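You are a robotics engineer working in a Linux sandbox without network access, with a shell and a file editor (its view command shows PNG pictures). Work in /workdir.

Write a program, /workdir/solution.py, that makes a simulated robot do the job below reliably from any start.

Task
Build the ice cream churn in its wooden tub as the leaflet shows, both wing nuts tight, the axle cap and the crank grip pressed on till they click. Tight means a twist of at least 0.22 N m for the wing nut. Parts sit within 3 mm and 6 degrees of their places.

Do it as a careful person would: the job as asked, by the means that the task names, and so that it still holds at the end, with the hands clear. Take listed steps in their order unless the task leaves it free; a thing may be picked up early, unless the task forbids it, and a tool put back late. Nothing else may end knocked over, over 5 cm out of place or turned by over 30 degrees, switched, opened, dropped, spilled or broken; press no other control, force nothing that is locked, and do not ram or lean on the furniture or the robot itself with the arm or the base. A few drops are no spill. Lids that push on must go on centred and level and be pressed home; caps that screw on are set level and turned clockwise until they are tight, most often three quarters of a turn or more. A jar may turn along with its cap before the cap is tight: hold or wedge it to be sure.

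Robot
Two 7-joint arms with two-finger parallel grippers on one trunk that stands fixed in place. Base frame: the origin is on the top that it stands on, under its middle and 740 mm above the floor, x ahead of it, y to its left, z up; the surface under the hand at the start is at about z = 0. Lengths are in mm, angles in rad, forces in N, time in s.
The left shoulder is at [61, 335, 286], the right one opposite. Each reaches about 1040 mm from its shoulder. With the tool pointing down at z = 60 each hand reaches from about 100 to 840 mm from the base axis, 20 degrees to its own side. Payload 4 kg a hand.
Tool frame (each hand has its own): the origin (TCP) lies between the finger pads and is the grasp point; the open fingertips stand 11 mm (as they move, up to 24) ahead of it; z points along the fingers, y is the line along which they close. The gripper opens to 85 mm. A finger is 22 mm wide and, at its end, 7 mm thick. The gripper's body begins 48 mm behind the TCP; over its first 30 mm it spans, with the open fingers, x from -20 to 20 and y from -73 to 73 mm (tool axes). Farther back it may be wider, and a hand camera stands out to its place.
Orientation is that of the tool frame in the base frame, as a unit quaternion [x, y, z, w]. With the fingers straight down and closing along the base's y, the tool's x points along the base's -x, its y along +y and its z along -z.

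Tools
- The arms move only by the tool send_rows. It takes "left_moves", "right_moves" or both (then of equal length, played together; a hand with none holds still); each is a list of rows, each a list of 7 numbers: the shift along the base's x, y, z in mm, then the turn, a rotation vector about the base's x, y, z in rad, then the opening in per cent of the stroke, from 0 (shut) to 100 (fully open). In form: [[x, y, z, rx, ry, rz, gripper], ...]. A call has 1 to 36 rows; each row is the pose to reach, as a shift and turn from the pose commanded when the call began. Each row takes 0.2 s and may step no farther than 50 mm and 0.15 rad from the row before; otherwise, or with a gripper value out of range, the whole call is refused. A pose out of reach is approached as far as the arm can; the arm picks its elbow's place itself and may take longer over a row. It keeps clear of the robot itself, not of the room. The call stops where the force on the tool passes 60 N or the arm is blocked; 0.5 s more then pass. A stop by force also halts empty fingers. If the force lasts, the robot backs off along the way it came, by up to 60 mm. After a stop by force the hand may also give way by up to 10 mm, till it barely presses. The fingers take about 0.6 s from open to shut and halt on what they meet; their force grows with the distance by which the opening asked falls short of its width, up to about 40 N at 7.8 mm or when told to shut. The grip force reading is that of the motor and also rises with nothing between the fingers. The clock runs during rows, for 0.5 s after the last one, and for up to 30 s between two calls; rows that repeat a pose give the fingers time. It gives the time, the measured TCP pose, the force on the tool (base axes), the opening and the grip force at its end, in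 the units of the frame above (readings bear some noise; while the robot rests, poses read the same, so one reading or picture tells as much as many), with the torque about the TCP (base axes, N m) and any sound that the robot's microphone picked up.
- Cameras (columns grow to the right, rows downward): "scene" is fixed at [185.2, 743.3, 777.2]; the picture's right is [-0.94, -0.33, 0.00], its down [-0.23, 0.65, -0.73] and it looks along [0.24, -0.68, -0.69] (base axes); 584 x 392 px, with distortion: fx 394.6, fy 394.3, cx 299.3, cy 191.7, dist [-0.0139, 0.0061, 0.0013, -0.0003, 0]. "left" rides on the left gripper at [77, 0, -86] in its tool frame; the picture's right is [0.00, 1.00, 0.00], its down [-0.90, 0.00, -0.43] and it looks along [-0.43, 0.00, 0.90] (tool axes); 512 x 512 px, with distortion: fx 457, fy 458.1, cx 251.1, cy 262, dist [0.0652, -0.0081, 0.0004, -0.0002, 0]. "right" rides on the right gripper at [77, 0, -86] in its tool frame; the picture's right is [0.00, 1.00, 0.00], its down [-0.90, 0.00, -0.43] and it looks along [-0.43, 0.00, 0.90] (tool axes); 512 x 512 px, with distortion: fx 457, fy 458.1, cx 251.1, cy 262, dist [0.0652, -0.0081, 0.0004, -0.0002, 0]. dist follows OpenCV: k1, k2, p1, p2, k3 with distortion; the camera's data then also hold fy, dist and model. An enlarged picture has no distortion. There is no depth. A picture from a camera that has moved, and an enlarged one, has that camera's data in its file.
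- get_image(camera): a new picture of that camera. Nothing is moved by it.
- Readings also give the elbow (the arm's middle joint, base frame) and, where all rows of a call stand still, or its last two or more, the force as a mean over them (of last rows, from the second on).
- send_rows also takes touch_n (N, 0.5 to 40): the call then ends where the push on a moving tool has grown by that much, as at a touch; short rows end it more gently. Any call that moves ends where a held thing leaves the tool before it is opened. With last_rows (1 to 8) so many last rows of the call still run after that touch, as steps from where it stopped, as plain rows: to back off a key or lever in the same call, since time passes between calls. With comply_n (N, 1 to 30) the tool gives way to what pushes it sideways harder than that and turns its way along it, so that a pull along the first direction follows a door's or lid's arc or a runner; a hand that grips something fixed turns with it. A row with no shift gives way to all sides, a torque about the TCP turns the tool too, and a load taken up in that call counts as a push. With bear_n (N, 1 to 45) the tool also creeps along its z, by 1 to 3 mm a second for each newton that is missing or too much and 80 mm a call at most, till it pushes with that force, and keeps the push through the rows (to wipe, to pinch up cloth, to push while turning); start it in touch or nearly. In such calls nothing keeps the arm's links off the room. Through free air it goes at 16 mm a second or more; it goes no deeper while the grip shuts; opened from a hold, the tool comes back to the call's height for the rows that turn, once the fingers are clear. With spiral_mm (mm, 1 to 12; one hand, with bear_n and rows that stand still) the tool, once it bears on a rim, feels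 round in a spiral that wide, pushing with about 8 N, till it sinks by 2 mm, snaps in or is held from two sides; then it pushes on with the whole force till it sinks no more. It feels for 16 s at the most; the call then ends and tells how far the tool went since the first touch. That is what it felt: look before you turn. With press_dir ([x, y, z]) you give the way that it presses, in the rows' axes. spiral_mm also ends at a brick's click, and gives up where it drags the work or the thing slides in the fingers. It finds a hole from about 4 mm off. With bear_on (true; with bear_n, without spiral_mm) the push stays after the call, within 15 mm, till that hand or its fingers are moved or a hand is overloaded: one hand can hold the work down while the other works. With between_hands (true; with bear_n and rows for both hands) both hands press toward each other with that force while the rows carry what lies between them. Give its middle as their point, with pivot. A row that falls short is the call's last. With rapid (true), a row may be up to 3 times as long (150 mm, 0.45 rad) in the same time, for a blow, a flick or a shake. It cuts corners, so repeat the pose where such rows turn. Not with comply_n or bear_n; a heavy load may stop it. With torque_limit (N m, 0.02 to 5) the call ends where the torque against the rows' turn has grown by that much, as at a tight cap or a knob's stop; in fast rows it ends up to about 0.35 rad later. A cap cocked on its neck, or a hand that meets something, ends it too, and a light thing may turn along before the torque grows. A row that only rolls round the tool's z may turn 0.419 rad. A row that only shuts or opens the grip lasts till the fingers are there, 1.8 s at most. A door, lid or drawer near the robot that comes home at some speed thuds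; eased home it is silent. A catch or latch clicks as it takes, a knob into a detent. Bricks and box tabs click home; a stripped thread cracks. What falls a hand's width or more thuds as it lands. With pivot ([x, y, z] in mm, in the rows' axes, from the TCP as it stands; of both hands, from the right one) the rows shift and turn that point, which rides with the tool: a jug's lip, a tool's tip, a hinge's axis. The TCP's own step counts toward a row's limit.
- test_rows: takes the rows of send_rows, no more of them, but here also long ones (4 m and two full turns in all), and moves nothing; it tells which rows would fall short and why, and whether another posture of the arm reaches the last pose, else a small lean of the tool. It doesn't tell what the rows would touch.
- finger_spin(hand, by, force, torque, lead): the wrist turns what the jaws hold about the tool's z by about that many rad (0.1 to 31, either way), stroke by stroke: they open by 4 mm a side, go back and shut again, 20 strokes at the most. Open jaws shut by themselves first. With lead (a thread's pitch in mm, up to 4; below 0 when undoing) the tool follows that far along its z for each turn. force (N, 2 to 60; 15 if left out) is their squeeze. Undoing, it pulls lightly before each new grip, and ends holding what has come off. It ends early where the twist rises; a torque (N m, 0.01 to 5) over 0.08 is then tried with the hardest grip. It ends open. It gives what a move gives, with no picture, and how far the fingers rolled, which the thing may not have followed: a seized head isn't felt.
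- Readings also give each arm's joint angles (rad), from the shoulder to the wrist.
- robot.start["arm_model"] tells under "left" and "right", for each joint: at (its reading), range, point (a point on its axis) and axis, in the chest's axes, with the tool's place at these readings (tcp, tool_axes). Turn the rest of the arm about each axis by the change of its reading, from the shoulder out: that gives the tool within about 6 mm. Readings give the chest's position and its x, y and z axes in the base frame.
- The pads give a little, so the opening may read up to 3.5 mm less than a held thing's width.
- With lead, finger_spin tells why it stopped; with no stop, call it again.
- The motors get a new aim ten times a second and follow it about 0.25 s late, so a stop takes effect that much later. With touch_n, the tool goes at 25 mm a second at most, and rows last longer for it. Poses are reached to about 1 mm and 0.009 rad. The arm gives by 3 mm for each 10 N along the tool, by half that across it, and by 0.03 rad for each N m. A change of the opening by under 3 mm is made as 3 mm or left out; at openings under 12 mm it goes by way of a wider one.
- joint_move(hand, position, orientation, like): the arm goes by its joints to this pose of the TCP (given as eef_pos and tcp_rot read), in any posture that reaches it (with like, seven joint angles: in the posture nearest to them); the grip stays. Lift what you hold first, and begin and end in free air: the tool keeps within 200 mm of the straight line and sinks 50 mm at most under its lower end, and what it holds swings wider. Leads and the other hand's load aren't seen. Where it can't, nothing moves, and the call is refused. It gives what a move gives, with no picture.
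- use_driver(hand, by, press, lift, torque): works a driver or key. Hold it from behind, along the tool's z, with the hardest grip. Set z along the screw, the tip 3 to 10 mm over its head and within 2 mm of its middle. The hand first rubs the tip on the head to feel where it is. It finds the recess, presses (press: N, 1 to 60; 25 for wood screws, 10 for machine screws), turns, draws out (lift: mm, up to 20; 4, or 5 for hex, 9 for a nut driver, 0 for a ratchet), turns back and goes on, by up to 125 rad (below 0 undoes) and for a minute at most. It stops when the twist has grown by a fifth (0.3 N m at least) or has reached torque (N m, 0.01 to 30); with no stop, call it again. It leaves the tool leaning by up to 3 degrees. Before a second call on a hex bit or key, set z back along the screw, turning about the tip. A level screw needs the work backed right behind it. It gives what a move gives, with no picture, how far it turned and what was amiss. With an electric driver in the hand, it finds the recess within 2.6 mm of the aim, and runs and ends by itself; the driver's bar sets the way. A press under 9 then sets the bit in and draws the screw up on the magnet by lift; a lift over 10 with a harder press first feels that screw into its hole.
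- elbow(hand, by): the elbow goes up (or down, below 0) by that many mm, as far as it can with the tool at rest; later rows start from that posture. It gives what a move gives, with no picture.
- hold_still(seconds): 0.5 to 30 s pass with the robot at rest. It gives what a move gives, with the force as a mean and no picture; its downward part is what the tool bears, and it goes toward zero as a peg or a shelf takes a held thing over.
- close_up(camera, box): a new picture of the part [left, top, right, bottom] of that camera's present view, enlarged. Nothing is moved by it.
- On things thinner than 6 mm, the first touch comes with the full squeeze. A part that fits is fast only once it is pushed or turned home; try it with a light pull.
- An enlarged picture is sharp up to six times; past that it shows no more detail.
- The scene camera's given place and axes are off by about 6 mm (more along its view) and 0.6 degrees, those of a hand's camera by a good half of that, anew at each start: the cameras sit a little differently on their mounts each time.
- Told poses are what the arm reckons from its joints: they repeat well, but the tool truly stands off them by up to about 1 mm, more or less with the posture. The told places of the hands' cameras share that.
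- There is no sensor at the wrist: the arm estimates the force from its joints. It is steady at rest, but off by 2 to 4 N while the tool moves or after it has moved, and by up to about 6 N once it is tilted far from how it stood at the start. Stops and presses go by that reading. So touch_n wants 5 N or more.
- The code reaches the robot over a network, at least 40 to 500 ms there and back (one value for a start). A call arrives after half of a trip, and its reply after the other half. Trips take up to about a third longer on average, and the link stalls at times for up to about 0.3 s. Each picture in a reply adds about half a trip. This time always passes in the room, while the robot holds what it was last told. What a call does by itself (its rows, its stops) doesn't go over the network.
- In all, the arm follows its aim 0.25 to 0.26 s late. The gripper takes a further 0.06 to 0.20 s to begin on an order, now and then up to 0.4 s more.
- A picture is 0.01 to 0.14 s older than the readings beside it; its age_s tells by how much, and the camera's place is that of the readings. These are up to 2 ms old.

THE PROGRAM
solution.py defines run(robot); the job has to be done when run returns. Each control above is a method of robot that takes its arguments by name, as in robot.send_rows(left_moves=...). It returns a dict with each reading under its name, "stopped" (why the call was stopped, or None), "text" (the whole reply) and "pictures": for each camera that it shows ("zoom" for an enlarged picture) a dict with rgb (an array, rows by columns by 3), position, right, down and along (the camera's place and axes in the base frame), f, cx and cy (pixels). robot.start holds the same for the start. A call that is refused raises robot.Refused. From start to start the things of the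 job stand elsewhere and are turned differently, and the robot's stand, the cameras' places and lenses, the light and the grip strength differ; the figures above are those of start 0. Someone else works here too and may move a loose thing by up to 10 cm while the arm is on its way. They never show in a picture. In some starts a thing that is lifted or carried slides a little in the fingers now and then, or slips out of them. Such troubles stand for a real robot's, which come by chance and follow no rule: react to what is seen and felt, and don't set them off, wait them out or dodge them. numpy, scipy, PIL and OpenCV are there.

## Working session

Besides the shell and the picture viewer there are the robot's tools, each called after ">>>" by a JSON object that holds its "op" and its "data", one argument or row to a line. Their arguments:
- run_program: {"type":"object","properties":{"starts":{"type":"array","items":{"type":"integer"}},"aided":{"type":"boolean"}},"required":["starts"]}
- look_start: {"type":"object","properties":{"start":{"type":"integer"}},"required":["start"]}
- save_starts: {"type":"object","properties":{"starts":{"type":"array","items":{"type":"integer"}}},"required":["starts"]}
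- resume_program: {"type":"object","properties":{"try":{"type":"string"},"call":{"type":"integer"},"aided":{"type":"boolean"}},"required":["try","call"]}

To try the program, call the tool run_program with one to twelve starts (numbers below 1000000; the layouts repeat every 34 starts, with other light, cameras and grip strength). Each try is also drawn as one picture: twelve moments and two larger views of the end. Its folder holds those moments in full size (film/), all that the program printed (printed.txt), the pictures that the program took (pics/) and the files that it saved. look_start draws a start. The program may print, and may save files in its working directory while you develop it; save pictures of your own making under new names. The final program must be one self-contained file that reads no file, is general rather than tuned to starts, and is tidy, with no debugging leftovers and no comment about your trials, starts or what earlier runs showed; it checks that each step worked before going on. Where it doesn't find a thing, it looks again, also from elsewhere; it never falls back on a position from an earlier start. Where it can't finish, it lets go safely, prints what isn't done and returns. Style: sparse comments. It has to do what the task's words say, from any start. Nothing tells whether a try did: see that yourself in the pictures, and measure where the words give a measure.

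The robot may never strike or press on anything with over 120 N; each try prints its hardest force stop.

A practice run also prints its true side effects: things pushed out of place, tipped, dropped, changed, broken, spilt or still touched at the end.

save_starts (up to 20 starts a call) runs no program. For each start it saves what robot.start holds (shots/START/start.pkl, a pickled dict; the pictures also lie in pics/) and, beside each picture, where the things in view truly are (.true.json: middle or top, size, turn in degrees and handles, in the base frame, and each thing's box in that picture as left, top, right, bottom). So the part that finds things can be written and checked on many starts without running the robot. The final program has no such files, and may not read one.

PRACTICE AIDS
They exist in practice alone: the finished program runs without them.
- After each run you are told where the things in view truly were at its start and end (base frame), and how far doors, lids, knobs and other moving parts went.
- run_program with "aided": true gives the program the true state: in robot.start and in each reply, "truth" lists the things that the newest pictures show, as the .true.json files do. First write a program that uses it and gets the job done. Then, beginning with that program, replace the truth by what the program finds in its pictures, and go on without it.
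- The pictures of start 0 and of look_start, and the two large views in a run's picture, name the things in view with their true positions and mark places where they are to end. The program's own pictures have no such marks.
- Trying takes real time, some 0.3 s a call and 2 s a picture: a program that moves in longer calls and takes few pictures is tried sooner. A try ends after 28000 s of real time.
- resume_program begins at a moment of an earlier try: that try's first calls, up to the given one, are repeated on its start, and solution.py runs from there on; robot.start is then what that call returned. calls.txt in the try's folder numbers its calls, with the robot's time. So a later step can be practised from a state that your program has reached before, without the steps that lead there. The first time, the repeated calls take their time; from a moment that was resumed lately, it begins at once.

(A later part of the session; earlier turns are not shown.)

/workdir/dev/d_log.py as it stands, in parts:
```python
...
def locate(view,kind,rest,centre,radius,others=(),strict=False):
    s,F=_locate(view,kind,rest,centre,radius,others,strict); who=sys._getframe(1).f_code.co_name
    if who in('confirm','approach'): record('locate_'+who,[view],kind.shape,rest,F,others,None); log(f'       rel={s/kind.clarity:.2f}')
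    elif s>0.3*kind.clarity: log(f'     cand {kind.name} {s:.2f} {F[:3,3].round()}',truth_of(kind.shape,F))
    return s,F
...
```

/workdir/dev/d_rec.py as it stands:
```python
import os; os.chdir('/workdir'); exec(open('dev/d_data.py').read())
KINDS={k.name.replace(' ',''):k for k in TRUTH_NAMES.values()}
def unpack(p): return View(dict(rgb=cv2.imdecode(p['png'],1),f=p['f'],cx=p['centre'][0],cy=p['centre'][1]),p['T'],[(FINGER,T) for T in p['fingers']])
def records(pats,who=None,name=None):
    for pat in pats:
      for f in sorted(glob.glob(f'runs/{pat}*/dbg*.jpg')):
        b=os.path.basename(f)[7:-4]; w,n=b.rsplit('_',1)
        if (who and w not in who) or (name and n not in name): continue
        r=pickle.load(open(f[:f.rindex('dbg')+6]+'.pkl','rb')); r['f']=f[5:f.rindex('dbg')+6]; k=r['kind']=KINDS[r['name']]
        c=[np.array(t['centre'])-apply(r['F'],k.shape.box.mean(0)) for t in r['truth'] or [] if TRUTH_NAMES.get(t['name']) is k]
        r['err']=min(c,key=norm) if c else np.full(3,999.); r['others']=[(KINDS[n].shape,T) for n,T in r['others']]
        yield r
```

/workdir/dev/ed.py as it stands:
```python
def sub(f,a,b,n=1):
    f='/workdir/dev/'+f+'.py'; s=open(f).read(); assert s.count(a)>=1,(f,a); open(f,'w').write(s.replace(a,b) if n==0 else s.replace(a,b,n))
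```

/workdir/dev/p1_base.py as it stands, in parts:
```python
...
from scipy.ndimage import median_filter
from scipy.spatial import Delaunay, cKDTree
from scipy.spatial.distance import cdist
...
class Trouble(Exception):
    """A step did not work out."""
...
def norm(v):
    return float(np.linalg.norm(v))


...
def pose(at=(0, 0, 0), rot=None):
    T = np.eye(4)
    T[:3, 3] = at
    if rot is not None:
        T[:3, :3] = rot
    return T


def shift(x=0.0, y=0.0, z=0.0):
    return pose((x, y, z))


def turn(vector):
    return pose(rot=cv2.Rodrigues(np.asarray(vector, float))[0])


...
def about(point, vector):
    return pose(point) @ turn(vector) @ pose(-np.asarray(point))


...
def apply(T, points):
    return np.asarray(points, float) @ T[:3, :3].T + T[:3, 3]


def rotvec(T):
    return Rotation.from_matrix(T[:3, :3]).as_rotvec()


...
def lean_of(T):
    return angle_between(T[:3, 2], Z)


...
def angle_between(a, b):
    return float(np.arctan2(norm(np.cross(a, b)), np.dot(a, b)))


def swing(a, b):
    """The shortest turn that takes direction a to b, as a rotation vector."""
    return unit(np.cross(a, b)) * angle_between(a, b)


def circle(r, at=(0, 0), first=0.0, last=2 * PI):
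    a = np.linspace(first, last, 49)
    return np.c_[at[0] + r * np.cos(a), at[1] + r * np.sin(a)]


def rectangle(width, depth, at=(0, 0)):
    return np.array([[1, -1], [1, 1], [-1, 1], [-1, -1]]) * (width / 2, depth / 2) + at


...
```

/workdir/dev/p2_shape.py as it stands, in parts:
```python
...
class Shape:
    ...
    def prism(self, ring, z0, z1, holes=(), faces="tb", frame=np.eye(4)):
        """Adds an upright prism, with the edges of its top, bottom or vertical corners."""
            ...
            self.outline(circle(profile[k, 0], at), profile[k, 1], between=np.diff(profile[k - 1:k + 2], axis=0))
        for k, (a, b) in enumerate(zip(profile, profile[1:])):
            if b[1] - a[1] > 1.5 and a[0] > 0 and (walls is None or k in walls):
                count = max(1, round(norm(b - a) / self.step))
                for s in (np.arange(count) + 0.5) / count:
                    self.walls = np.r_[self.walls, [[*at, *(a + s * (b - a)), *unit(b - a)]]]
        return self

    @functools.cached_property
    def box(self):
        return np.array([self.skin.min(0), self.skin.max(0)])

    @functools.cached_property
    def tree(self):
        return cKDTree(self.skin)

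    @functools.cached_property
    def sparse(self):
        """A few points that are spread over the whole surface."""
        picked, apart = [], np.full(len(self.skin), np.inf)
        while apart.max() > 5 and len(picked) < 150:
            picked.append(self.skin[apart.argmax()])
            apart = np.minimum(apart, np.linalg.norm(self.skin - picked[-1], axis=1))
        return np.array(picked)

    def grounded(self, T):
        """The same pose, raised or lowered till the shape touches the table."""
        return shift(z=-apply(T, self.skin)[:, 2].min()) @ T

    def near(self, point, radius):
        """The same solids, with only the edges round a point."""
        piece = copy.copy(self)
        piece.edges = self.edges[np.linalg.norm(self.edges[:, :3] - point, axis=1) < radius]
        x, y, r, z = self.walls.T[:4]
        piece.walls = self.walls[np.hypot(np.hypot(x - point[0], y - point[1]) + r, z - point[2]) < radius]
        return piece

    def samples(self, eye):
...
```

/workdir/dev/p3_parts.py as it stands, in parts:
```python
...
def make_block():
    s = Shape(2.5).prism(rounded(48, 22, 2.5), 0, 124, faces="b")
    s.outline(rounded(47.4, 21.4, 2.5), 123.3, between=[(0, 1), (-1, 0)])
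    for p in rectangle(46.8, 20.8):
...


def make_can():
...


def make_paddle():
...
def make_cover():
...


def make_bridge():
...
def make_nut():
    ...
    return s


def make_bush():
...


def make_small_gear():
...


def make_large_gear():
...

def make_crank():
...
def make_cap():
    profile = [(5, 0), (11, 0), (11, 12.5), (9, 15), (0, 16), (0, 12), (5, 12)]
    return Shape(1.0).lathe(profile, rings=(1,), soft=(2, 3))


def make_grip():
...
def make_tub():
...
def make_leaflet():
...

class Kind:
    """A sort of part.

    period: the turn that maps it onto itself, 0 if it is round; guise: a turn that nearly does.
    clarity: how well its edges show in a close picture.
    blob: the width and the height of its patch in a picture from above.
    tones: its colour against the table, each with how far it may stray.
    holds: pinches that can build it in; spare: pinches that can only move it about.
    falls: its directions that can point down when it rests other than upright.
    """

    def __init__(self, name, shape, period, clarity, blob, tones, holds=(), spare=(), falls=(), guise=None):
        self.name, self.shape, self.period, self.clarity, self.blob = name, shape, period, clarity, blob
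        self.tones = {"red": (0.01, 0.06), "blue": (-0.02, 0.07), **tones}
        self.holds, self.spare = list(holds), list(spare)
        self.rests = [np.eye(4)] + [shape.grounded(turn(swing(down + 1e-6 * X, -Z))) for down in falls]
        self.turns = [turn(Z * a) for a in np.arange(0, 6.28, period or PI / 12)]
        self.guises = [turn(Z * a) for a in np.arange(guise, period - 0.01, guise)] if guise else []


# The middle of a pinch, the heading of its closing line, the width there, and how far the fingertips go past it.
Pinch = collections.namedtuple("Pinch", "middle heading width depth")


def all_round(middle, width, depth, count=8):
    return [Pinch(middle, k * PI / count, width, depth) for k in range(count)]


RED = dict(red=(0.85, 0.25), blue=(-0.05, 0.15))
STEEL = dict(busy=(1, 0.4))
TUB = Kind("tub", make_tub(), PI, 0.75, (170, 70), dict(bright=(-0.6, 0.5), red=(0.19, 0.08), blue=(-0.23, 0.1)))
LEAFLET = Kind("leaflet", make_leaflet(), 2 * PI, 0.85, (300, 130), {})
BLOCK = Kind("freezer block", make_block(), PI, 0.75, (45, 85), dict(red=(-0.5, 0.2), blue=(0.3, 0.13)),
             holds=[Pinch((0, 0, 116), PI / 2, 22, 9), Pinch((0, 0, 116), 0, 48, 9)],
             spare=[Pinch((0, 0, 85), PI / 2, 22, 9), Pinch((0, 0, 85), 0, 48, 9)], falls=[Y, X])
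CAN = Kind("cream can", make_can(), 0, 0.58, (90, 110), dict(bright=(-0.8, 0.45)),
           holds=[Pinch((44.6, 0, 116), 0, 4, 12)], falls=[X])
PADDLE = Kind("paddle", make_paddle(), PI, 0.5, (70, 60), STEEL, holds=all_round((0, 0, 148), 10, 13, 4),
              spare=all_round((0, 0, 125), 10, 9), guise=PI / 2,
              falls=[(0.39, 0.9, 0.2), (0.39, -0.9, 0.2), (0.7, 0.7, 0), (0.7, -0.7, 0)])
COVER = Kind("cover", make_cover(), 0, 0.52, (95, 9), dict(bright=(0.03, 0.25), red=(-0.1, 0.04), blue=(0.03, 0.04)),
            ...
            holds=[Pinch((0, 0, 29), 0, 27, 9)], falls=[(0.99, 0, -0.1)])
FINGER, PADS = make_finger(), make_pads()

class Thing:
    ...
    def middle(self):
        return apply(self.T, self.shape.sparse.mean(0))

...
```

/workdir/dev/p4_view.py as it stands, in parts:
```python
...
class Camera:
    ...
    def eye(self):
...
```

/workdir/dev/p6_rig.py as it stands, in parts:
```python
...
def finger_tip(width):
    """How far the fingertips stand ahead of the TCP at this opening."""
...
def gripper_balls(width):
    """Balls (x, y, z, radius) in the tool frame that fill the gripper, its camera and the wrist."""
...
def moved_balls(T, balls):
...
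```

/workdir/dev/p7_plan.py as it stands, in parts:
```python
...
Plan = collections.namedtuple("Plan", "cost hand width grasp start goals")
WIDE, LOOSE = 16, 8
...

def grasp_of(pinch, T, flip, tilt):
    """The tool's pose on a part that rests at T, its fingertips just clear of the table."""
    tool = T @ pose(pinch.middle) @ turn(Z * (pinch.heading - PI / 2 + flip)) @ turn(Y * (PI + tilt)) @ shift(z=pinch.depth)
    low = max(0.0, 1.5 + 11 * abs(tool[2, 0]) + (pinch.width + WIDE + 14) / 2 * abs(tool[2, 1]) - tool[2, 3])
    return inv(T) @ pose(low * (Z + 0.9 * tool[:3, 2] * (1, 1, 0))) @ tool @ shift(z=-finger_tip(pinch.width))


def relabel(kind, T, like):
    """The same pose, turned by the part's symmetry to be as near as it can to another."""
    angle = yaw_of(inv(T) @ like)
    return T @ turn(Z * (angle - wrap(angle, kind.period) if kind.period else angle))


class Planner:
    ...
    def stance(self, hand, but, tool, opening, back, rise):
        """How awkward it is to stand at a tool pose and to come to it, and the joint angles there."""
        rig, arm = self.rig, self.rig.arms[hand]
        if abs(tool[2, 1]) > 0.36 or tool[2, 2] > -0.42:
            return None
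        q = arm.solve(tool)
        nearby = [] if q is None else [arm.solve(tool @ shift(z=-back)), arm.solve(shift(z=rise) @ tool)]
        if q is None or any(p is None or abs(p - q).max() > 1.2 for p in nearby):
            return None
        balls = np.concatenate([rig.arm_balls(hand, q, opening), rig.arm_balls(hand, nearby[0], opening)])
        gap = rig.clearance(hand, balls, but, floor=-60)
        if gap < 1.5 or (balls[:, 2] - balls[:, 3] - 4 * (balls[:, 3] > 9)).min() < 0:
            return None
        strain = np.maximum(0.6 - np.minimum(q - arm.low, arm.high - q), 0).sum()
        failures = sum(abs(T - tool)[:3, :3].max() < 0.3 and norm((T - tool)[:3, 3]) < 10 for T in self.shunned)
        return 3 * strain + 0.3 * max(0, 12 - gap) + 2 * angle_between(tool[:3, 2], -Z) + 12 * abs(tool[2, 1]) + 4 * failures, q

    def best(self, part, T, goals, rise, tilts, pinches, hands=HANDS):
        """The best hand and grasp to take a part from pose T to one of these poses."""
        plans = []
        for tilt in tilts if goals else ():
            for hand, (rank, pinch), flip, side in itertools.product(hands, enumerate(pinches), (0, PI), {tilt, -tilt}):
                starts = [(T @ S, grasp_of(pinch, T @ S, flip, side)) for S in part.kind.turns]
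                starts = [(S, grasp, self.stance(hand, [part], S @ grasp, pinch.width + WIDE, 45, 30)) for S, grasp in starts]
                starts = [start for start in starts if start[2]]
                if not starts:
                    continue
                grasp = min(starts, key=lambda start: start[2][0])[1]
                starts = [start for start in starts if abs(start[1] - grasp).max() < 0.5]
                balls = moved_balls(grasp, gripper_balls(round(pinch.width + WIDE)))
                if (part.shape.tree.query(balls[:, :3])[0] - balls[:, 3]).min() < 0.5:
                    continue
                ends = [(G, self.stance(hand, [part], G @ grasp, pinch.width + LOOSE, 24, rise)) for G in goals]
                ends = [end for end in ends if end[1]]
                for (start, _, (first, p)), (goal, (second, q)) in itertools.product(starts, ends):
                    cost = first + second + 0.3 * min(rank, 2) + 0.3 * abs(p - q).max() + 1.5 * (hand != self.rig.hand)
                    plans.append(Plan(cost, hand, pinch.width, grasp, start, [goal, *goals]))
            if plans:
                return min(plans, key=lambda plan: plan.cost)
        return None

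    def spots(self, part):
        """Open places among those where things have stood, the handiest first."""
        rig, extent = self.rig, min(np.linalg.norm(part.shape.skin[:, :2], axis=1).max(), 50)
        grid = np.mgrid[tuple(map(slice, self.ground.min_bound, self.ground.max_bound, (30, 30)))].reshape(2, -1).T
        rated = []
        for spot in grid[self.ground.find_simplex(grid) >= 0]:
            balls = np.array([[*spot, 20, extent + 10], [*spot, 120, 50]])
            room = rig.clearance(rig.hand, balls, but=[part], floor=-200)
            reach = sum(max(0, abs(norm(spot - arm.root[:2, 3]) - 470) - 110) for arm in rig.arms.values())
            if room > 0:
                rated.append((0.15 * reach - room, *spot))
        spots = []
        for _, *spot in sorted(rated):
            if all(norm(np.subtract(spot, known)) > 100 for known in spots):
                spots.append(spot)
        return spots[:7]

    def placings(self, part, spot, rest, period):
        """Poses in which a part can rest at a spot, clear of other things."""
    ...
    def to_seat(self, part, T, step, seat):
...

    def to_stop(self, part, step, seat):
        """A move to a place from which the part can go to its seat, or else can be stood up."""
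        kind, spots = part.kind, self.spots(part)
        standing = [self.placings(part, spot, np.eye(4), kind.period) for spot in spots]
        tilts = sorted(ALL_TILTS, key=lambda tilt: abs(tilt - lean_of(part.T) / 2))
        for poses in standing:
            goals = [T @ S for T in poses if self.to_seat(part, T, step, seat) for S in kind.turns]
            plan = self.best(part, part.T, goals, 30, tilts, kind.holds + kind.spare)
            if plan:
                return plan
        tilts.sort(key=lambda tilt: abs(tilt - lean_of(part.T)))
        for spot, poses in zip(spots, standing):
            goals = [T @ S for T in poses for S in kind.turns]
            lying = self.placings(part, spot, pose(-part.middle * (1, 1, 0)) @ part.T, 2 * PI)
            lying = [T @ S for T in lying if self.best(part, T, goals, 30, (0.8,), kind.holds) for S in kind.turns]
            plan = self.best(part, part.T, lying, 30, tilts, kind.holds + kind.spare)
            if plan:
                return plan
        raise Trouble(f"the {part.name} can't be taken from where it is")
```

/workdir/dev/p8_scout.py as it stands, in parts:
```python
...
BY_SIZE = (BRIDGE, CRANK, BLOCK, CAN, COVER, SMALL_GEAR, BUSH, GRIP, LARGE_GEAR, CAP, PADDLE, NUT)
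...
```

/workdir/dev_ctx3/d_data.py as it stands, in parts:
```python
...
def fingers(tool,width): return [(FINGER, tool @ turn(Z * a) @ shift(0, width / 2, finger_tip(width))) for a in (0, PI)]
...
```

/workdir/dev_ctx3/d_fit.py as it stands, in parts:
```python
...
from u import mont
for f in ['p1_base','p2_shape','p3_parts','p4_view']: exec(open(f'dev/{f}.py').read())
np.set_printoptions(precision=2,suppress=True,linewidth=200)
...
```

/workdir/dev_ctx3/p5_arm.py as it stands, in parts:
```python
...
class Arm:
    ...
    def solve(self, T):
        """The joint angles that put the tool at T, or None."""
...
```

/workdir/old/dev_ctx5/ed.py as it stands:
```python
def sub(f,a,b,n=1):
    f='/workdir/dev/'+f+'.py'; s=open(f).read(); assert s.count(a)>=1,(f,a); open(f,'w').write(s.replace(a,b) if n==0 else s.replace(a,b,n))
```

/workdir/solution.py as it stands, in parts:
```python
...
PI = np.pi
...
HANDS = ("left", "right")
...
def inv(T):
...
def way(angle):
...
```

View /tmp/m.png

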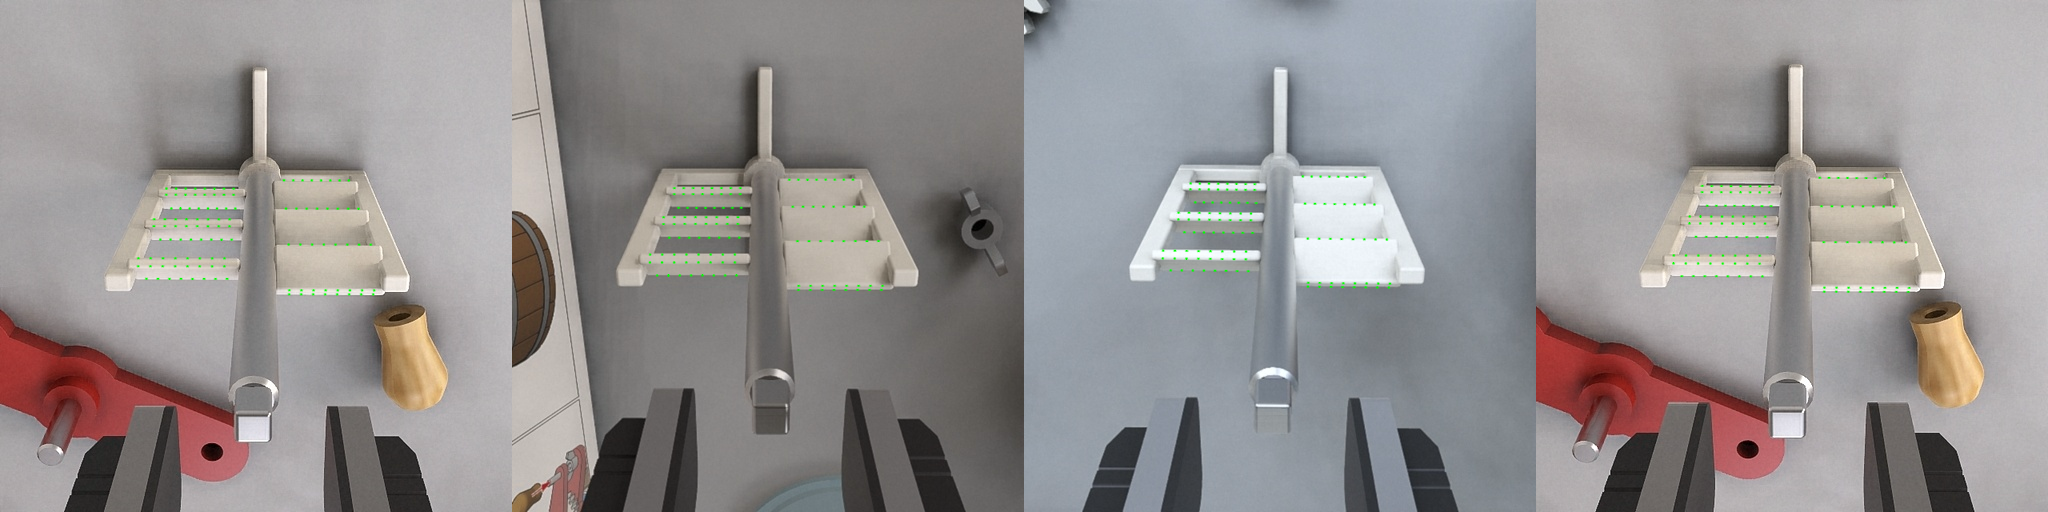

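```bash
cd /workdir; cat > /tmp/e.py <<'E'
from ed import sub
sub('p3_parts','''    s.prism(rectangle(80, 6), 0, 7, faces="t").prism(rectangle(5, 80), 0, 6, faces="t")
    for side in (1, -1):
        s.prism(rectangle(5, 5, (37.5 * side, 0)), 7, 104, faces="tv")
        for z in (30, 62, 94):
            s.prism(rectangle(30, 8, (20 * side, 0)), z - 4, z + 4, faces="")
''','''    s.prism(rectangle(80, 6), 0, 7).prism(rectangle(5, 80), 0, 6)
    for side in (turn(Z * 0), turn(Z * PI)):
        s.prism(rectangle(5, 5, (37.5, 0)), 7, 104, faces="tv", frame=side)
        for z in (30, 62, 94):
            s.prism(rectangle(14.5, 2.2), 5, 35, faces="v", frame=side @ shift(z=z) @ turn(X * 0.62) @ turn(Y * PI / 2))
''')
E
(cd dev; PYTHONPATH=. python3 /tmp/e.py); cat > /tmp/a.py <<'E'
exec(open('/workdir/dev/d_rec.py').read())
sh=PADDLE.shape
for r in records(['028','030'],['locate_approach','locate_confirm'],['paddle']):
    v=unpack(r['views'][0]); k=PADDLE
    if lean_of(r['T'])>0.1: continue
    s,T=locate(v,k,r['T'],apply(r['T'],sh.sparse.mean(0)),12 if 'appr' in r['who'] else 5,r['others'],strict='conf' in r['who'])
    e=r['err']+r['F'][:3,3]-T[:3,3]
    print(r['f'][4:11],r['who'][7:10],'%.2f'%s,e.round(0),end=' | ')
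E
python3 /tmp/a.py | sed 's/\. / /g; s/  */ /g'; sed -i "s/records(sys.argv\[2:\],\['measure_hold'\])/records(sys.argv[2:],['measure_hold'],['paddle'])/" /tmp/a.py 2>/dev/null
```

```text
start0/ con 0.07 [-120 -367 0.] | start0/ con 0.09 [-199 -377 1.] | start0/ con 0.03 [ -86 -561 0.] | start0/ con 0.10 [ 227 -656 1.] | start0/ con 0.61 [0 1 1.] | start0/ app 0.67 [0 1 1.] | start1/ con 0.15 [-177 -279 1.] | start1/ con 0.05 [-216 -452 0.] | start1/ con 0.60 [ 1 -0 0.] | start1/ con 0.05 [143 62 1.] | start1/ app 0.70 [-2 0 0.] | start17 con 0.48 [-1 -0 1.] | start17 con 0.02 [ 77 110 1.] | start17 app 0.73 [-1 -0 1.] | start5/ con 0.11 [-368 191 1.] | start5/ con 0.07 [-401 -28 0.] | start5/ con 0.03 [-277 -57 0.] | start5/ con 0.54 [-0 1 0.] | start5/ app 0.75 [-1 0 0.] | start10 con 0.09 [ -88 -423 1.] | start10 con 0.12 [-187 -523 1.] | start10 con 0.11 [ 64 -485 1.] | start10 con 0.71 [1 1 0.] | start10 app 0.72 [1 0 0.] | start11 con 0.07 [ -72 -456 1.] | start11 con 0.11 [ 196 -521 1.] | start11 con 0.07 [ 215 -435 0.] | start11 con 0.55 [-3 2 1.] | start11 app 0.50 [-3 -0 1.] | start11 app 0.80 [ 0 -1 0.] | start13 con 0.01 [ 151 -368 1.] | start13 con 0.49 [-0 -1 1.] | start13 con 0.16 [101 -86 1.] | start13 app 0.61 [-1 0 1.] | start13 app 0.61 [-1 -1 1.] | start2/ con 0.07 [-132 -242 0.] | start2/ con 0.08 [-100 -436 0.] | start2/ con 0.62 [-0 1 1.] | start2/ con 0.01 [142 127 0.] | start2/ app 0.71 [-0 1 1.] | start3/ con 0.12 [-170 -755 1.] | start3/ con 0.04 [-263 -577 0.] | start3/ con 0.13 [ 165 -794 1.] | start3/ con 0.68 [ 1 -1 0.] | start3/ app 0.63 [ 1 -1 0.] | start4/ con 0.15 [-229 -535 1.] | start4/ con 0.05 [-328 -263 0.] | start4/ con 0.01 [-354 -445 0.] | start4/ con 0.06 [ -29 -479 1.] | start4/ con 0.02 [-218 -458 1.] | start4/ con 0.39 [-1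 -1 1.] | start4/ con 0.15 [ 45 -169 1.] | start4/ con 0.01 [-361 -88 0.] | start4/ con 0.08 [-199 -13 0.] | start4/ con 0.49 [ 1 -6 0.] | start4/ con 0.13 [ 70 -180 0.] | start4/ app 0.69 [0 1 0.] | start7/ con 0.03 [ 306 -380 1.] | start7/ con 0.29 [ 2 -0 0.] | start7/ con 0.51 [1 0 0.] | start7/ con 0.04 [-365 44 1.] | start9/ con 0.16 [-208 -255 1.] | start9/ con 0.05 [-357 -324 1.] | start9/ con 0.62 [1 0 0.] | start9/ con 0.07 [-307 -335 1.] | start9/ con 0.08 [ 101 -132 0.] | start9/ app 0.80 [1 0 1.] | 
```

```bash
cd /workdir; cp -r dev old/dev_ctx8 2>/dev/null; cat > /tmp/e.py <<'E'
from ed import sub
sub('p1_base','from scipy.spatial import Delaunay, cKDTree','from scipy.spatial import ConvexHull, Delaunay, cKDTree')
sub('p2_shape','''    def grounded(self, T):
        """The same pose, raised or lowered till the shape touches the table."""
        return shift(z=-apply(T, self.skin)[:, 2].min()) @ T
''','''    @functools.cached_property
    def middle(self):
        return self.sparse.mean(0)

    @functools.cached_property
    def hull(self):
        return ConvexHull(self.skin - self.middle).equations

    def bottom(self, T):
        return (self.skin @ T[2, :3]).min() + T[2, 3]

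    def grounded(self, T):
        """The same pose, raised or lowered till the shape touches the table."""
        return shift(z=-self.bottom(T)) @ T

    def settled(self, T):
        """The pose in which the shape comes to rest on the table when it is let go at T."""
        down = -T[2, :3]
        for _ in range(12):
            down = self.hull[np.argmin(self.hull[:, :3] @ down / self.hull[:, 3]), :3]
        return self.grounded(about(apply(T, self.middle), swing(T[:3, :3] @ down, -Z)) @ T)
''')
sub('p3_parts','[shape.grounded(turn(swing(down + 1e-6 * X, -Z))) for down in falls]','[shape.settled(turn(swing(down + 1e-6 * X, -Z))) for down in falls]')
sub('p3_parts','make_paddle(), PI, 0.5,','make_paddle(), PI, 0.55,')
sub('p3_parts','self.shape.sparse.mean(0)','self.shape.middle')
sub('p4_view','shape.sparse.mean(0)','shape.middle',0)
E
(cd dev; PYTHONPATH=. python3 /tmp/e.py); cat > /tmp/a.py <<'E'
exec(open('/workdir/dev/d_rec.py').read())
import collections
rng=np.random.default_rng(0)
for k in BY_SIZE:
    sh=k.shape; C=collections.Counter()
    for R in Rotation.random(400,random_state=1):
        T=sh.settled(pose(rot=R.as_matrix())); d=-T[2,:3]
        if k.period==0 or k.guises and k.period<2: d=np.array([np.hypot(*d[:2]),0,d[2]])
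        elif k.period<4 and (d[1]<-0.02 or abs(d[1])<0.02 and d[0]<0): d=d*(-1,-1,1)
        C[tuple((np.round(d*10)/10+0.).tolist())]+=1
    print(k.name,sh.middle.round(1),[(c,n//4) for c,n in C.most_common(8)],'\n     rests',[(-T[2,:3]).round(2).tolist() for T in k.rests[1:]])
E
python3 /tmp/a.py
```

```text
bridge [ 6.1 -0.2  8.7] [((0.0, 0.0, -1.0), 37), ((0.0, -0.9, 0.4), 24), ((0.0, 0.9, 0.4), 22), ((0.0, 1.0, 0.0), 7), ((0.0, -1.0, 0.0), 6), ((-0.2, 0.0, 1.0), 1), ((-0.2, 0.1, 1.0), 0)] 
     rests [[-0.05, 0.9, 0.44], [-0.05, -0.9, 0.44]]
crank [29.6  0.3  6.9] [((0.0, 0.0, -1.0), 34), ((-0.3, 0.0, 1.0), 25), ((0.1, 1.0, 0.3), 12), ((0.1, 1.0, 0.0), 9), ((0.1, -1.0, 0.3), 9), ((0.1, -1.0, 0.0), 7), ((-0.1, -0.7, 0.7), 1)] 
     rests [[0.12, 0.95, 0.28], [0.12, -0.95, 0.28], [-0.27, -0.0, 0.96]]
freezer block [ 0.4 -0.  64.9] [((0.0, 1.0, 0.0), 70), ((1.0, 0.0, 0.0), 26), ((0.0, 0.0, -1.0), 1), ((0.4, 0.0, 0.9), 1)] 
     rests [[-0.0, 1.0, -0.0], [1.0, -0.0, -0.0]]
cream can [ 0.  -1.1 57.7] [((1.0, 0.0, 0.0), 79), ((0.0, 0.0, -1.0), 11), ((0.0, 0.0, 1.0), 8)] 
     rests [[1.0, -0.0, -0.0]]
cover [-0.1  0.2  8. ] [((0.0, 0.0, 1.0), 49), ((0.0, 0.0, -1.0), 46), ((1.0, 0.0, 0.0), 4)] 
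     rests [[-0.0, -0.0, 1.0]]
small gear [-0.1  0.2  5.9] [((0.0, 0.0, 1.0), 40), ((0.0, 0.0, -1.0), 35), ((1.0, 0.0, 0.0), 23)] 
     rests []
bush [-0.4 -0.1 11.1] [((0.9, 0.0, -0.4), 33), ((1.0, 0.0, 0.0), 31), ((0.0, 0.0, 1.0), 25), ((0.0, 0.0, -1.0), 10)] 
     rests [[-0.0, -0.0, 1.0], [0.9, -0.0, -0.43]]
crank grip [ 0.1  0.5 20.2] [((1.0, 0.0, -0.1), 89), ((0.0, 0.0, -1.0), 5), ((0.1, 0.0, 1.0), 5)] 
     rests [[0.99, -0.0, -0.1]]
large gear [ 0.1 -0.3  8.1] [((0.0, 0.0, 1.0), 48), ((0.0, 0.0, -1.0), 36), ((1.0, 0.0, 0.0), 15)] 
     rests [[-0.0, -0.0, 1.0], [0.0, -0.0, 1.0]]
axle cap [-0.2  0.2  7.7] [((1.0, 0.0, 0.0), 48), ((0.1, 0.0, 1.0), 26), ((0.0, 0.0, -1.0), 21), ((0.8, 0.0, 0.6), 3)] 
     rests [[-0.08, 0.07, 0.99], [1.0, -0.0, -0.0]]
paddle [ 0.6 -0.2 59. ] [((-0.4, 0.9, 0.2), 44), ((0.4, 0.9, 0.2), 40), ((0.0, 0.0, -1.0), 6), ((0.0, 1.0, 0.2), 5), ((1.0, 0.0, 0.0), 4)] 
     rests [[0.39, 0.9, 0.2], [0.39, -0.9, 0.2], [0.39, 0.9, 0.2], [0.39, -0.9, 0.2]]
wing nut [ 0.4 -0.5  8.4] [((0.0, 0.8, 0.6), 23), ((0.0, 0.0, -1.0), 21), ((-0.3, 0.9, 0.0), 17), ((0.2, 1.0, 0.0), 11), ((0.3, 0.9, 0.0), 9), ((0.0, 0.0, 1.0), 6), ((0.0, 1.0, 0.0), 4), ((-0.2, 1.0, 0.0), 4)] 
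     rests [[0.0, 0.77, 0.64], [-0.0, 1.0, -0.0], [-0.0, -0.0, 1.0]]
```

```bash
cd /workdir; cat > /tmp/e.py <<'E'
from ed import sub
import re
f='/workdir/dev/p3_parts.py'; s=open(f).read()
a=s.index('class Kind:'); b=s.index('FINGER, PADS =')
s=s[:a]+'''class Kind:
    """A sort of part.

    period: the turn that maps it onto itself, 0 if it is round; guise: a turn that nearly does.
    clarity: how well its edges show in a close picture.
    blob: the width and the height of its patch in a picture from above.
    tones: its colour against the table, each with how far it may stray.
    holds: pinches that can build it in; spare: pinches that can only move it about.
    """

    def __init__(self, name, shape, period, clarity, blob, tones, holds=(), spare=(), guise=None):
        self.name, self.shape, self.period, self.clarity, self.blob = name, shape, period, clarity, blob
        self.tones = {"red": (0.01, 0.06), "blue": (-0.02, 0.07), **tones}
        self.holds, self.spare = list(holds), list(spare)
        self.turns = [turn(Z * a) for a in np.arange(0, 6.28, period or PI / 12)]
        self.guises = [turn(Z * a) for a in np.arange(guise, period - 0.01, guise)] if guise else []

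    @functools.cached_property
    def rests(self):
        """The ways in which the part can lie on the table, upright first."""
        rests = [np.eye(4)]
        for down in [Z, *directions(200)]:
            T = self.shape.settled(turn(swing(down + 1e-6 * X, -Z)))
            if all(angle_between(T[2, :3], (known @ S)[2, :3]) > 0.2 for known in rests for S in self.turns):
                rests.append(T)
        return rests


# The middle of a pinch, the heading of its closing line, the width there, and how far the fingertips go past it.
Pinch = collections.namedtuple("Pinch", "middle heading width depth")


def all_round(middle, width, depth, count=8):
    return [Pinch(middle, k * PI / count, width, depth) for k in range(count)]


def across_block(z):
    return [Pinch((0, 0, z), PI / 2, 22, 9), Pinch((0, 0, z), 0, 48, 9)]


RED = dict(red=(0.85, 0.25), blue=(-0.05, 0.15))
STEEL = dict(busy=(1, 0.4))
TUB = Kind("tub", make_tub(), PI, 0.75, (170, 70), dict(bright=(-0.6, 0.5), red=(0.19, 0.08), blue=(-0.23, 0.1)))
LEAFLET = Kind("leaflet", make_leaflet(), 2 * PI, 0.85, (300, 130), {})
BLOCK = Kind("freezer block", make_block(), PI, 0.75, (45, 85), dict(red=(-0.5, 0.2), blue=(0.3, 0.13)),
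             holds=across_block(116), spare=across_block(85) + across_block(25))
CAN = Kind("cream can", make_can(), 0, 0.58, (90, 110), dict(bright=(-0.8, 0.45)),
           holds=[Pinch((44.6, 0, 116), 0, 4, 12)], spare=[Pinch((44.6, 0, 122), 0, 4, 4)])
PADDLE = Kind("paddle", make_paddle(), PI, 0.55, (70, 60), STEEL, holds=all_round((0, 0, 148), 10, 13, 4),
              spare=all_round((0, 0, 125), 10, 9), guise=PI / 2)
COVER = Kind("cover", make_cover(), 0, 0.52, (95, 9), dict(bright=(0.03, 0.25), red=(-0.1, 0.04), blue=(0.03, 0.04)),
             holds=[Pinch((0, 0, 16), 0, 28, 5.2)], spare=[Pinch((0, 0, 24), 0, 28, 8.5), Pinch((42.5, 0, -4), 0, 3, 5)])
BRIDGE = Kind("bridge", make_bridge(), 2 * PI, 0.82, (130, 10), RED, holds=[Pinch((0, 0, 5), PI / 2, 34, 3.0)],
              spare=all_round((48, 0, 38), 10, 12) + [Pinch((x, 0, 5), PI / 2, 34, 6) for x in (-85, 85)], guise=PI)
NUT = Kind("wing nut", make_nut(), PI, 0.5, (22, 9), STEEL, holds=[Pinch((0, 0, 6), PI / 2 - 0.3, 16, 3.5)],
           spare=[Pinch((0, 0, 6), PI / 2 + k * 0.3, 16, 3.5) for k in (1, 0)] + [Pinch((0, 0, 15), 0, 38, 9)])
BUSH = Kind("bush", make_bush(), 0, 0.75, (25, 15), dict(red=(0.22, 0.12), blue=(-0.7, 0.3)),
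            holds=[Pinch((0, 0, 14), 0, 25, 2.5)])
SMALL_GEAR = Kind("small gear", make_small_gear(), PI / 2, 0.55, (38, 9), dict(red=(0.21, 0.1), blue=(-0.9, 0.3)),
                  holds=[Pinch((0, 0, 5), k * PI / 12, 40, 3.3) for k in (1, 3, 5)], guise=PI / 6)
LARGE_GEAR = Kind("large gear", make_large_gear(), PI / 2, 0.55, (60, 11),
                  dict(bright=(0.35, 0.4), blue=(-0.08, 0.12), busy=(1, 0.5)), holds=[Pinch((0, 0, 18), 0, 18, 2.8)],
                  spare=all_round((0, 0, 5), 64, 3.3, 10)[:5], guise=PI / 10)
CRANK = Kind("crank", make_crank(), 2 * PI, 0.82, (55, 8), RED, holds=[Pinch((0, 0, 4), PI / 2, 36, 2.4)],
             spare=all_round((62, 0, 21), 8, 9))
CAP = Kind("axle cap", make_cap(), 0, 0.7, (22, 12), dict(bright=(-0.95, 0.3)), holds=[Pinch((0, 0, 9), 0, 22, 5)])
GRIP = Kind("crank grip", make_grip(), 0, 0.78, (30, 14), dict(red=(0.19, 0.07), blue=(-0.33, 0.09)),
            holds=[Pinch((0, 0, 29), 0, 27, 9)])
'''+s[b:]
open(f,'w').write(s)
sub('p3_parts','(9, 15), (0, 16), (0, 12)','(9, 15), (3, 16), (0, 16), (0, 12)')
sub('p1_base','''def circle(r''','''def directions(count):
    """Unit vectors that are spread evenly over all ways."""
    z = np.linspace(-1, 1, 2 * count + 1)[1::2]
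    return np.array([np.sqrt(1 - h * h) * way(2.4 * k) + h * Z for k, h in enumerate(z)])


def circle(r''')
f='/workdir/dev/p7_plan.py'; s=open(f).read()
a=s.index('def grasp_of('); b=s.index('def relabel(')
s=s[:a]+'''def grasp_of(pinch, T, flip, tilt, floor=0.0):
    """The tool's pose on a part that rests at T, its fingertips just clear of what it rests on."""
    tool = T @ pose(pinch.middle) @ turn(Z * (pinch.heading - PI / 2 + flip)) @ turn(Y * (PI + tilt)) @ shift(z=pinch.depth)
    x, y, z, height = tool[2]
    low = max(0.0, floor + 1.5 + 11 * abs(x) + (pinch.width + WIDE + 14) / 2 * abs(y) - height) / max(1 - y * y, 0.1)
    return inv(T) @ tool @ shift(low * x * (1 - 0.9 * z), 0, low * (z + 0.9 * x * x) - finger_tip(pinch.width))


'''+s[b:]
a=s.index('    def best(self'); b=s.index('    def spots(self')
s=s[:a]+'''    def takes(self, part, T, tilt, pinches, hands=HANDS):
        """The ways to take a part from pose T at one tilt: a plan with no goal yet, and the joint angles."""
        shape = part.shape
        for (rank, pinch), flip, side in itertools.product(enumerate(pinches), (0, PI), {tilt, -tilt}):
            grasps = [(T @ S, grasp_of(pinch, T @ S, flip, side, shape.bottom(T))) for S in part.kind.turns]
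            grasps = [(S, grasp) for S, grasp in grasps if is_handy(S @ grasp) and fits(shape, pinch, grasp)]
            for hand in hands:
                starts = [(S, grasp, self.stance(hand, [part], S @ grasp, pinch.width + WIDE, 45, 30)) for S, grasp in grasps]
                extra = 0.3 * min(rank, 2) + 1.5 * (hand != self.rig.hand)
                for S, grasp, (cost, q) in sorted((s for s in starts if s[2]), key=lambda s: s[2][0])[:3]:
                    yield Plan(cost + extra, hand, pinch.width, grasp, S, []), q

    def ends(self, part, take, goals, rise):
        """The plans that bring a part from one way of taking it to each of these poses."""
        plan, start = take
        for goal in goals:
            if stance := self.stance(plan.hand, [part], goal @ plan.grasp, plan.width + LOOSE, 24, rise):
                yield plan._replace(cost=plan.cost + stance[0] + 0.3 * abs(stance[1] - start).max(), goals=[goal, *goals])

    def best(self, part, T, goals, rise, tilts, pinches, hands=HANDS):
        """The best hand and grasp to take a part from pose T to one of these poses."""
        for tilt in tilts if goals else ():
            plans = [plan for take in self.takes(part, T, tilt, pinches, hands) for plan in self.ends(part, take, goals, rise)]
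            if plans:
                return min(plans, key=lambda plan: plan.cost)
        return None

'''+s[b:]
s=s.replace('''        if abs(tool[2, 1]) > 0.36 or tool[2, 2] > -0.42:
            return None
        q = arm.solve(tool)
''','''        q = arm.solve(tool) if is_handy(tool) else None
''')
s=s.replace('''def relabel(''','''def is_handy(tool):
    return abs(tool[2, 1]) < 0.8 and tool[2, 2] < -0.2


def fits(shape, pinch, grasp):
    """Whether the open gripper is clear of a part, and its pads will meet the part at the pinch."""
    balls = moved_balls(grasp, gripper_balls(round(pinch.width + WIDE)))
    if (shape.tree.query(balls[:, :3])[0] - balls[:, 3]).min() < 0.5:
        return False
    x, y, z = apply(inv(grasp), shape.skin).T
    between = y[(abs(x) < 11) & (z < finger_tip(pinch.width) - 1.5) & (abs(y) < pinch.width / 2 + 8)]
    return len(between) > 0 and abs(np.ptp(between) - pinch.width) < 3.5


def relabel(''')
a=s.index('    def to_stop(')
s=s[:a]+'''    def to_stop(self, part, step, seat):
        """A move to a place from which the part can go to its seat, or else can be stood up."""
        kind, spots = part.kind, self.spots(part)
        tilts = sorted(ALL_TILTS, key=lambda tilt: abs(tilt - lean_of(part.T) / 2))
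        for spot in spots if lean_of(part.T) < 2 else ():
            standing = [T for T in self.placings(part, spot, np.eye(4), kind.period) if self.to_seat(part, T, step, seat)]
            if plan := self.best(part, part.T, [T @ S for T in standing for S in kind.turns], 30, tilts, kind.holds + kind.spare):
                return plan
        return self.to_tip(part, spots)

    def to_tip(self, part, spots):
        """A move that leaves a fallen part so that it tips over to be as near to upright as it can."""
        shape, pinches, options = part.shape, part.kind.holds + part.kind.spare, []
        for take in (take for tilt in ALL_TILTS for take in self.takes(part, part.T, tilt, pinches)):
            for lean in np.arange(-1.0, 1.3, 0.125):
                tool = turn(Y * (PI + lean)) @ inv(take[0].grasp)
                T = shape.grounded(pose(-apply(tool, shape.middle)) @ tool)
                balls = moved_balls(T @ take[0].grasp, gripper_balls(round(take[0].width + LOOSE)))
                drop, rest = max(0.0, 0.5 - headroom(balls)), shape.settled(T)
                cost = 6 * lean_of(rest) + 1.5 * norm(rotvec(rest @ inv(T))) + 0.4 * drop + 0.15 * take[0].cost
                options += [(cost, take, shift(z=drop) @ T, rest @ inv(shift(z=drop) @ T))] * (drop < 8)
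        for _, take, T, _ in sorted(options, key=lambda option: option[0])[:300]:
            for spot in spots[:3]:
                plans = sorted(self.ends(part, take, self.placings(part, spot, T, 2 * PI), 30), key=lambda plan: plan.cost)
                if plans:
                    return max(plans, key=lambda plan: self.prospect(part, shape.settled(plan.goals[0])))
        raise Trouble(f"the {part.name} can't be taken from where it is")

    def prospect(self, part, T):
        """Whether a part that lies at T can be taken from well behind its top, so as to be stood up."""
        takes = self.takes(part, T, max(0.0, lean_of(T) - 0.9), part.kind.holds + part.kind.spare)
        return next(takes, None) is not None
'''
s=s.replace('''(balls[:, 2] - balls[:, 3] - 4 * (balls[:, 3] > 9)).min() < 0''','headroom(balls) < 0')
s=s.replace('''def fits(''','''def headroom(balls):
    """How far a gripper is above the table, with a margin for all but the fingers."""
    return (balls[:, 2] - balls[:, 3] - 4 * (balls[:, 3] > 9)).min()


def fits(''')
s=s.replace('''                options += [(cost, take, shift(z=drop) @ T, rest @ inv(shift(z=drop) @ T))] * (drop < 8)
        for _, take, T, _ in''','''                if drop < 8:
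                    options.append((cost, take, shift(z=drop) @ T))
        for _, take, T in''')
open(f,'w').write(s)
E
(cd dev; PYTHONPATH=. python3 /tmp/e.py); cat dev/t4.py; cat > /tmp/a.py <<'E'
exec(open('/workdir/dev/d_rec.py').read())
for k in BY_SIZE:
    t=time.process_time(); print(k.name,[(-T[2,:3]).round(2).tolist() for T in k.rests[1:]],'%.1f'%(time.process_time()-t))
    print('   fits',[int(fits(k.shape,p,grasp_of(p,np.eye(4),0,t))) for p in k.holds+k.spare for t in (0,0.35)])
E
python3 /tmp/a.py
```

```text
# planner-only test over layouts
import sys,types,os; os.chdir('/workdir')
exec(open('dev/d_data.py').read())
from fake import Fake
M=types.SimpleNamespace(**globals())
for n in map(int,sys.argv[1:]):
    robot=Fake(n,M); job=Job(robot); rig=job.rig
    for t in robot.start['truth']:
        k,T=truth_pose(t)
        if k is GRIP: T=GRIP.shape.grounded(T)
        th=[x for x in rig.things if x.kind is k and x.T is None][0]; th.T=T
    for th,xy in zip([t for t in job.scout.parts if t.T is None],[(1500,0),(1500,300)]): th.T=flat(*xy,0); th.skip=True
    rig.wall=job.tub.T@shift(0,500,0); job.planner.ground=Delaunay([t.middle[:2] for t in job.scout.parts if not hasattr(t,"skip")])
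    out=[]; t0=time.time()
    off=job.stud_offset()
    if norm(off)>STUD_REACH:
        pull=pose(unit(off)*(norm(off)-STUD_REACH+12)); out.append(f'draw {norm(off):.0f} room {rig.clearance("left", raised(apply(pull @ job.tub.T, TUB.shape.skin[::7]), 0), [job.tub], -200):.0f}'); job.tub.T=pull@job.tub.T
    for step in STEPS:
        loose=[p for p in job.scout.parts if p.kind is step.kind and p.seat is None]
        part=min(loose,key=lambda p: job.planner.to_seat(p,p.T,step,job.seat_by(step,step.mouths[0])) is None)
        for hop in range(4*(not hasattr(part,"skip"))):
            plan=job.planner.to_seat(part,part.T,step,job.seat_by(step,step.mouths[0]))
            if plan: 
                rig.hand=plan.hand; break
            try: plan=job.planner.to_stop(part,step,job.seat_by(step,step.mouths[0]))
            except Trouble as e: out.append(f'FAIL {part.name} {part.T[:2,3].round()}'); break
            rig.hand=plan.hand
            tl=lambda T: round(np.degrees(angle_between((T@plan.grasp)[:3,2],-Z)))
            out.append(f'{part.name.split()[-1]}:{plan.hand[0]} w{plan.width} {tl(plan.start)}/{tl(plan.goals[0])}'); part.T=plan.goals[0]
        part.T=job.seat_by(step,step.mouths[0])@(SAG if part.kind is CRANK else np.eye(4)); part.seat=step.seat
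    crank=job.built(CRANK); crank.T=crank.T@inv(SAG)
    for lo in (-0.9,-0.9,-0.9,-0.7):
        P=np.array([apply(about(crank.T[:3,3],Z*a)@crank.T,(62,0,7)) for a in np.linspace(0,lo,5)]); m=yaw_of(crank.T)+lo/2
        try: h,g=job.planner.steady(job.built(GRIP),P,(m,m+PI),[crank]); rig.hand=h; out.append(f'{h[0]}{np.degrees(angle_between(g[:3,2],-Z)):.0f}'); assert abs(g[:3,1]@way(m))<.01
        except Trouble as e: out.append('FAIL crank')
        crank.T=crank.T@turn(Z*lo); job.built(GRIP).T=crank.T@shift(62,0,7)
    print(n,round(time.time()-t0),'s',' | '.join(out),flush=True)
bridge [[-0.23, -0.0, 0.97], [0.04, 1.0, -0.0], [0.04, -1.0, 0.0], [-0.05, -0.9, 0.44], [-0.05, 0.9, 0.44]] 0.1
   fits [0, 0, 1, 1, 1, 1, 1, 1, 1, 1, 1, 1, 1, 1, 1, 1, 1, 1, 1, 1, 1, 1]
crank [[-0.27, -0.0, 0.96], [0.13, -0.99, 0.0], [0.13, 0.99, 0.0], [0.12, -0.95, 0.28], [0.12, 0.95, 0.28], [-0.08, -0.7, 0.71]] 0.1
   fits [1, 1, 1, 1, 1, 1, 1, 1, 1, 1, 1, 1, 1, 1, 1, 1, 1, 1]
freezer block [[-0.0, -0.0, 1.0], [-0.0, -1.0, 0.0], [1.0, 0.0, -0.0], [-0.37, -0.0, 0.93]] 0.1
   fits [1, 1, 1, 1, 1, 1, 1, 1, 0, 0, 0, 0]
cream can [[-0.0, -0.0, 1.0], [-0.83, 0.56, -0.0]] 0.3
   fits [1, 1, 1, 1]
cover [[-0.0, -0.0, 1.0], [-0.46, -0.89, 0.0]] 0.1
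   fits [1, 1, 1, 1, 0, 0]
small gear [[-0.0, -0.0, 1.0], [-1.0, 0.0, -0.0], [0.71, -0.71, 0.0], [-0.26, 0.97, -0.0], [-0.87, 0.5, 0.0], [0.26, 0.97, -0.0], [0.87, 0.5, -0.0]] 0.1
   fits [1, 1, 1, 1, 1, 1]
bush [[-0.0, -0.0, 1.0], [-0.9, 0.0, -0.43], [-0.0, -1.0, 0.0]] 0.3
   fits [1, 1]
crank grip [[0.03, 0.11, 0.99], [0.35, 0.93, -0.1]] 0.3
   fits [1, 1]
large gear [[-0.0, -0.0, 1.0], [-0.59, -0.81, 0.0], [0.99, 0.16, 0.0], [0.95, -0.31, 0.0], [-0.45, 0.89, -0.0]] 0.1
   fits [1, 0, 1, 1, 1, 1, 1, 1, 1, 1, 1, 1]
axle cap [[-0.0, -0.0, 1.0], [-0.54, -0.84, 0.0], [-0.77, 0.13, 0.63]] 0.2
   fits [1, 1]
paddle [[-0.0, -0.0, 1.0], [-0.39, -0.9, 0.2], [-0.39, 0.9, 0.2], [-0.0, 0.98, 0.22], [1.0, -0.0, -0.0]] 0.1
   fits [1, 1, 1, 1, 1, 1, 1, 1, 1, 1, 1, 1, 1, 1, 1, 1, 1, 1, 1, 1, 1, 1, 1, 1]
wing nut [[-0.0, -0.0, 1.0], [0.63, -0.26, -0.73], [-0.2, -0.98, 0.0], [0.63, 0.26, -0.73], [0.32, -0.95, 0.0], [0.0, 0.77, 0.64], [0.19, 0.93, 0.3]] 0.1
   fits [1, 1, 1, 1, 1, 1, 1, 1]
```

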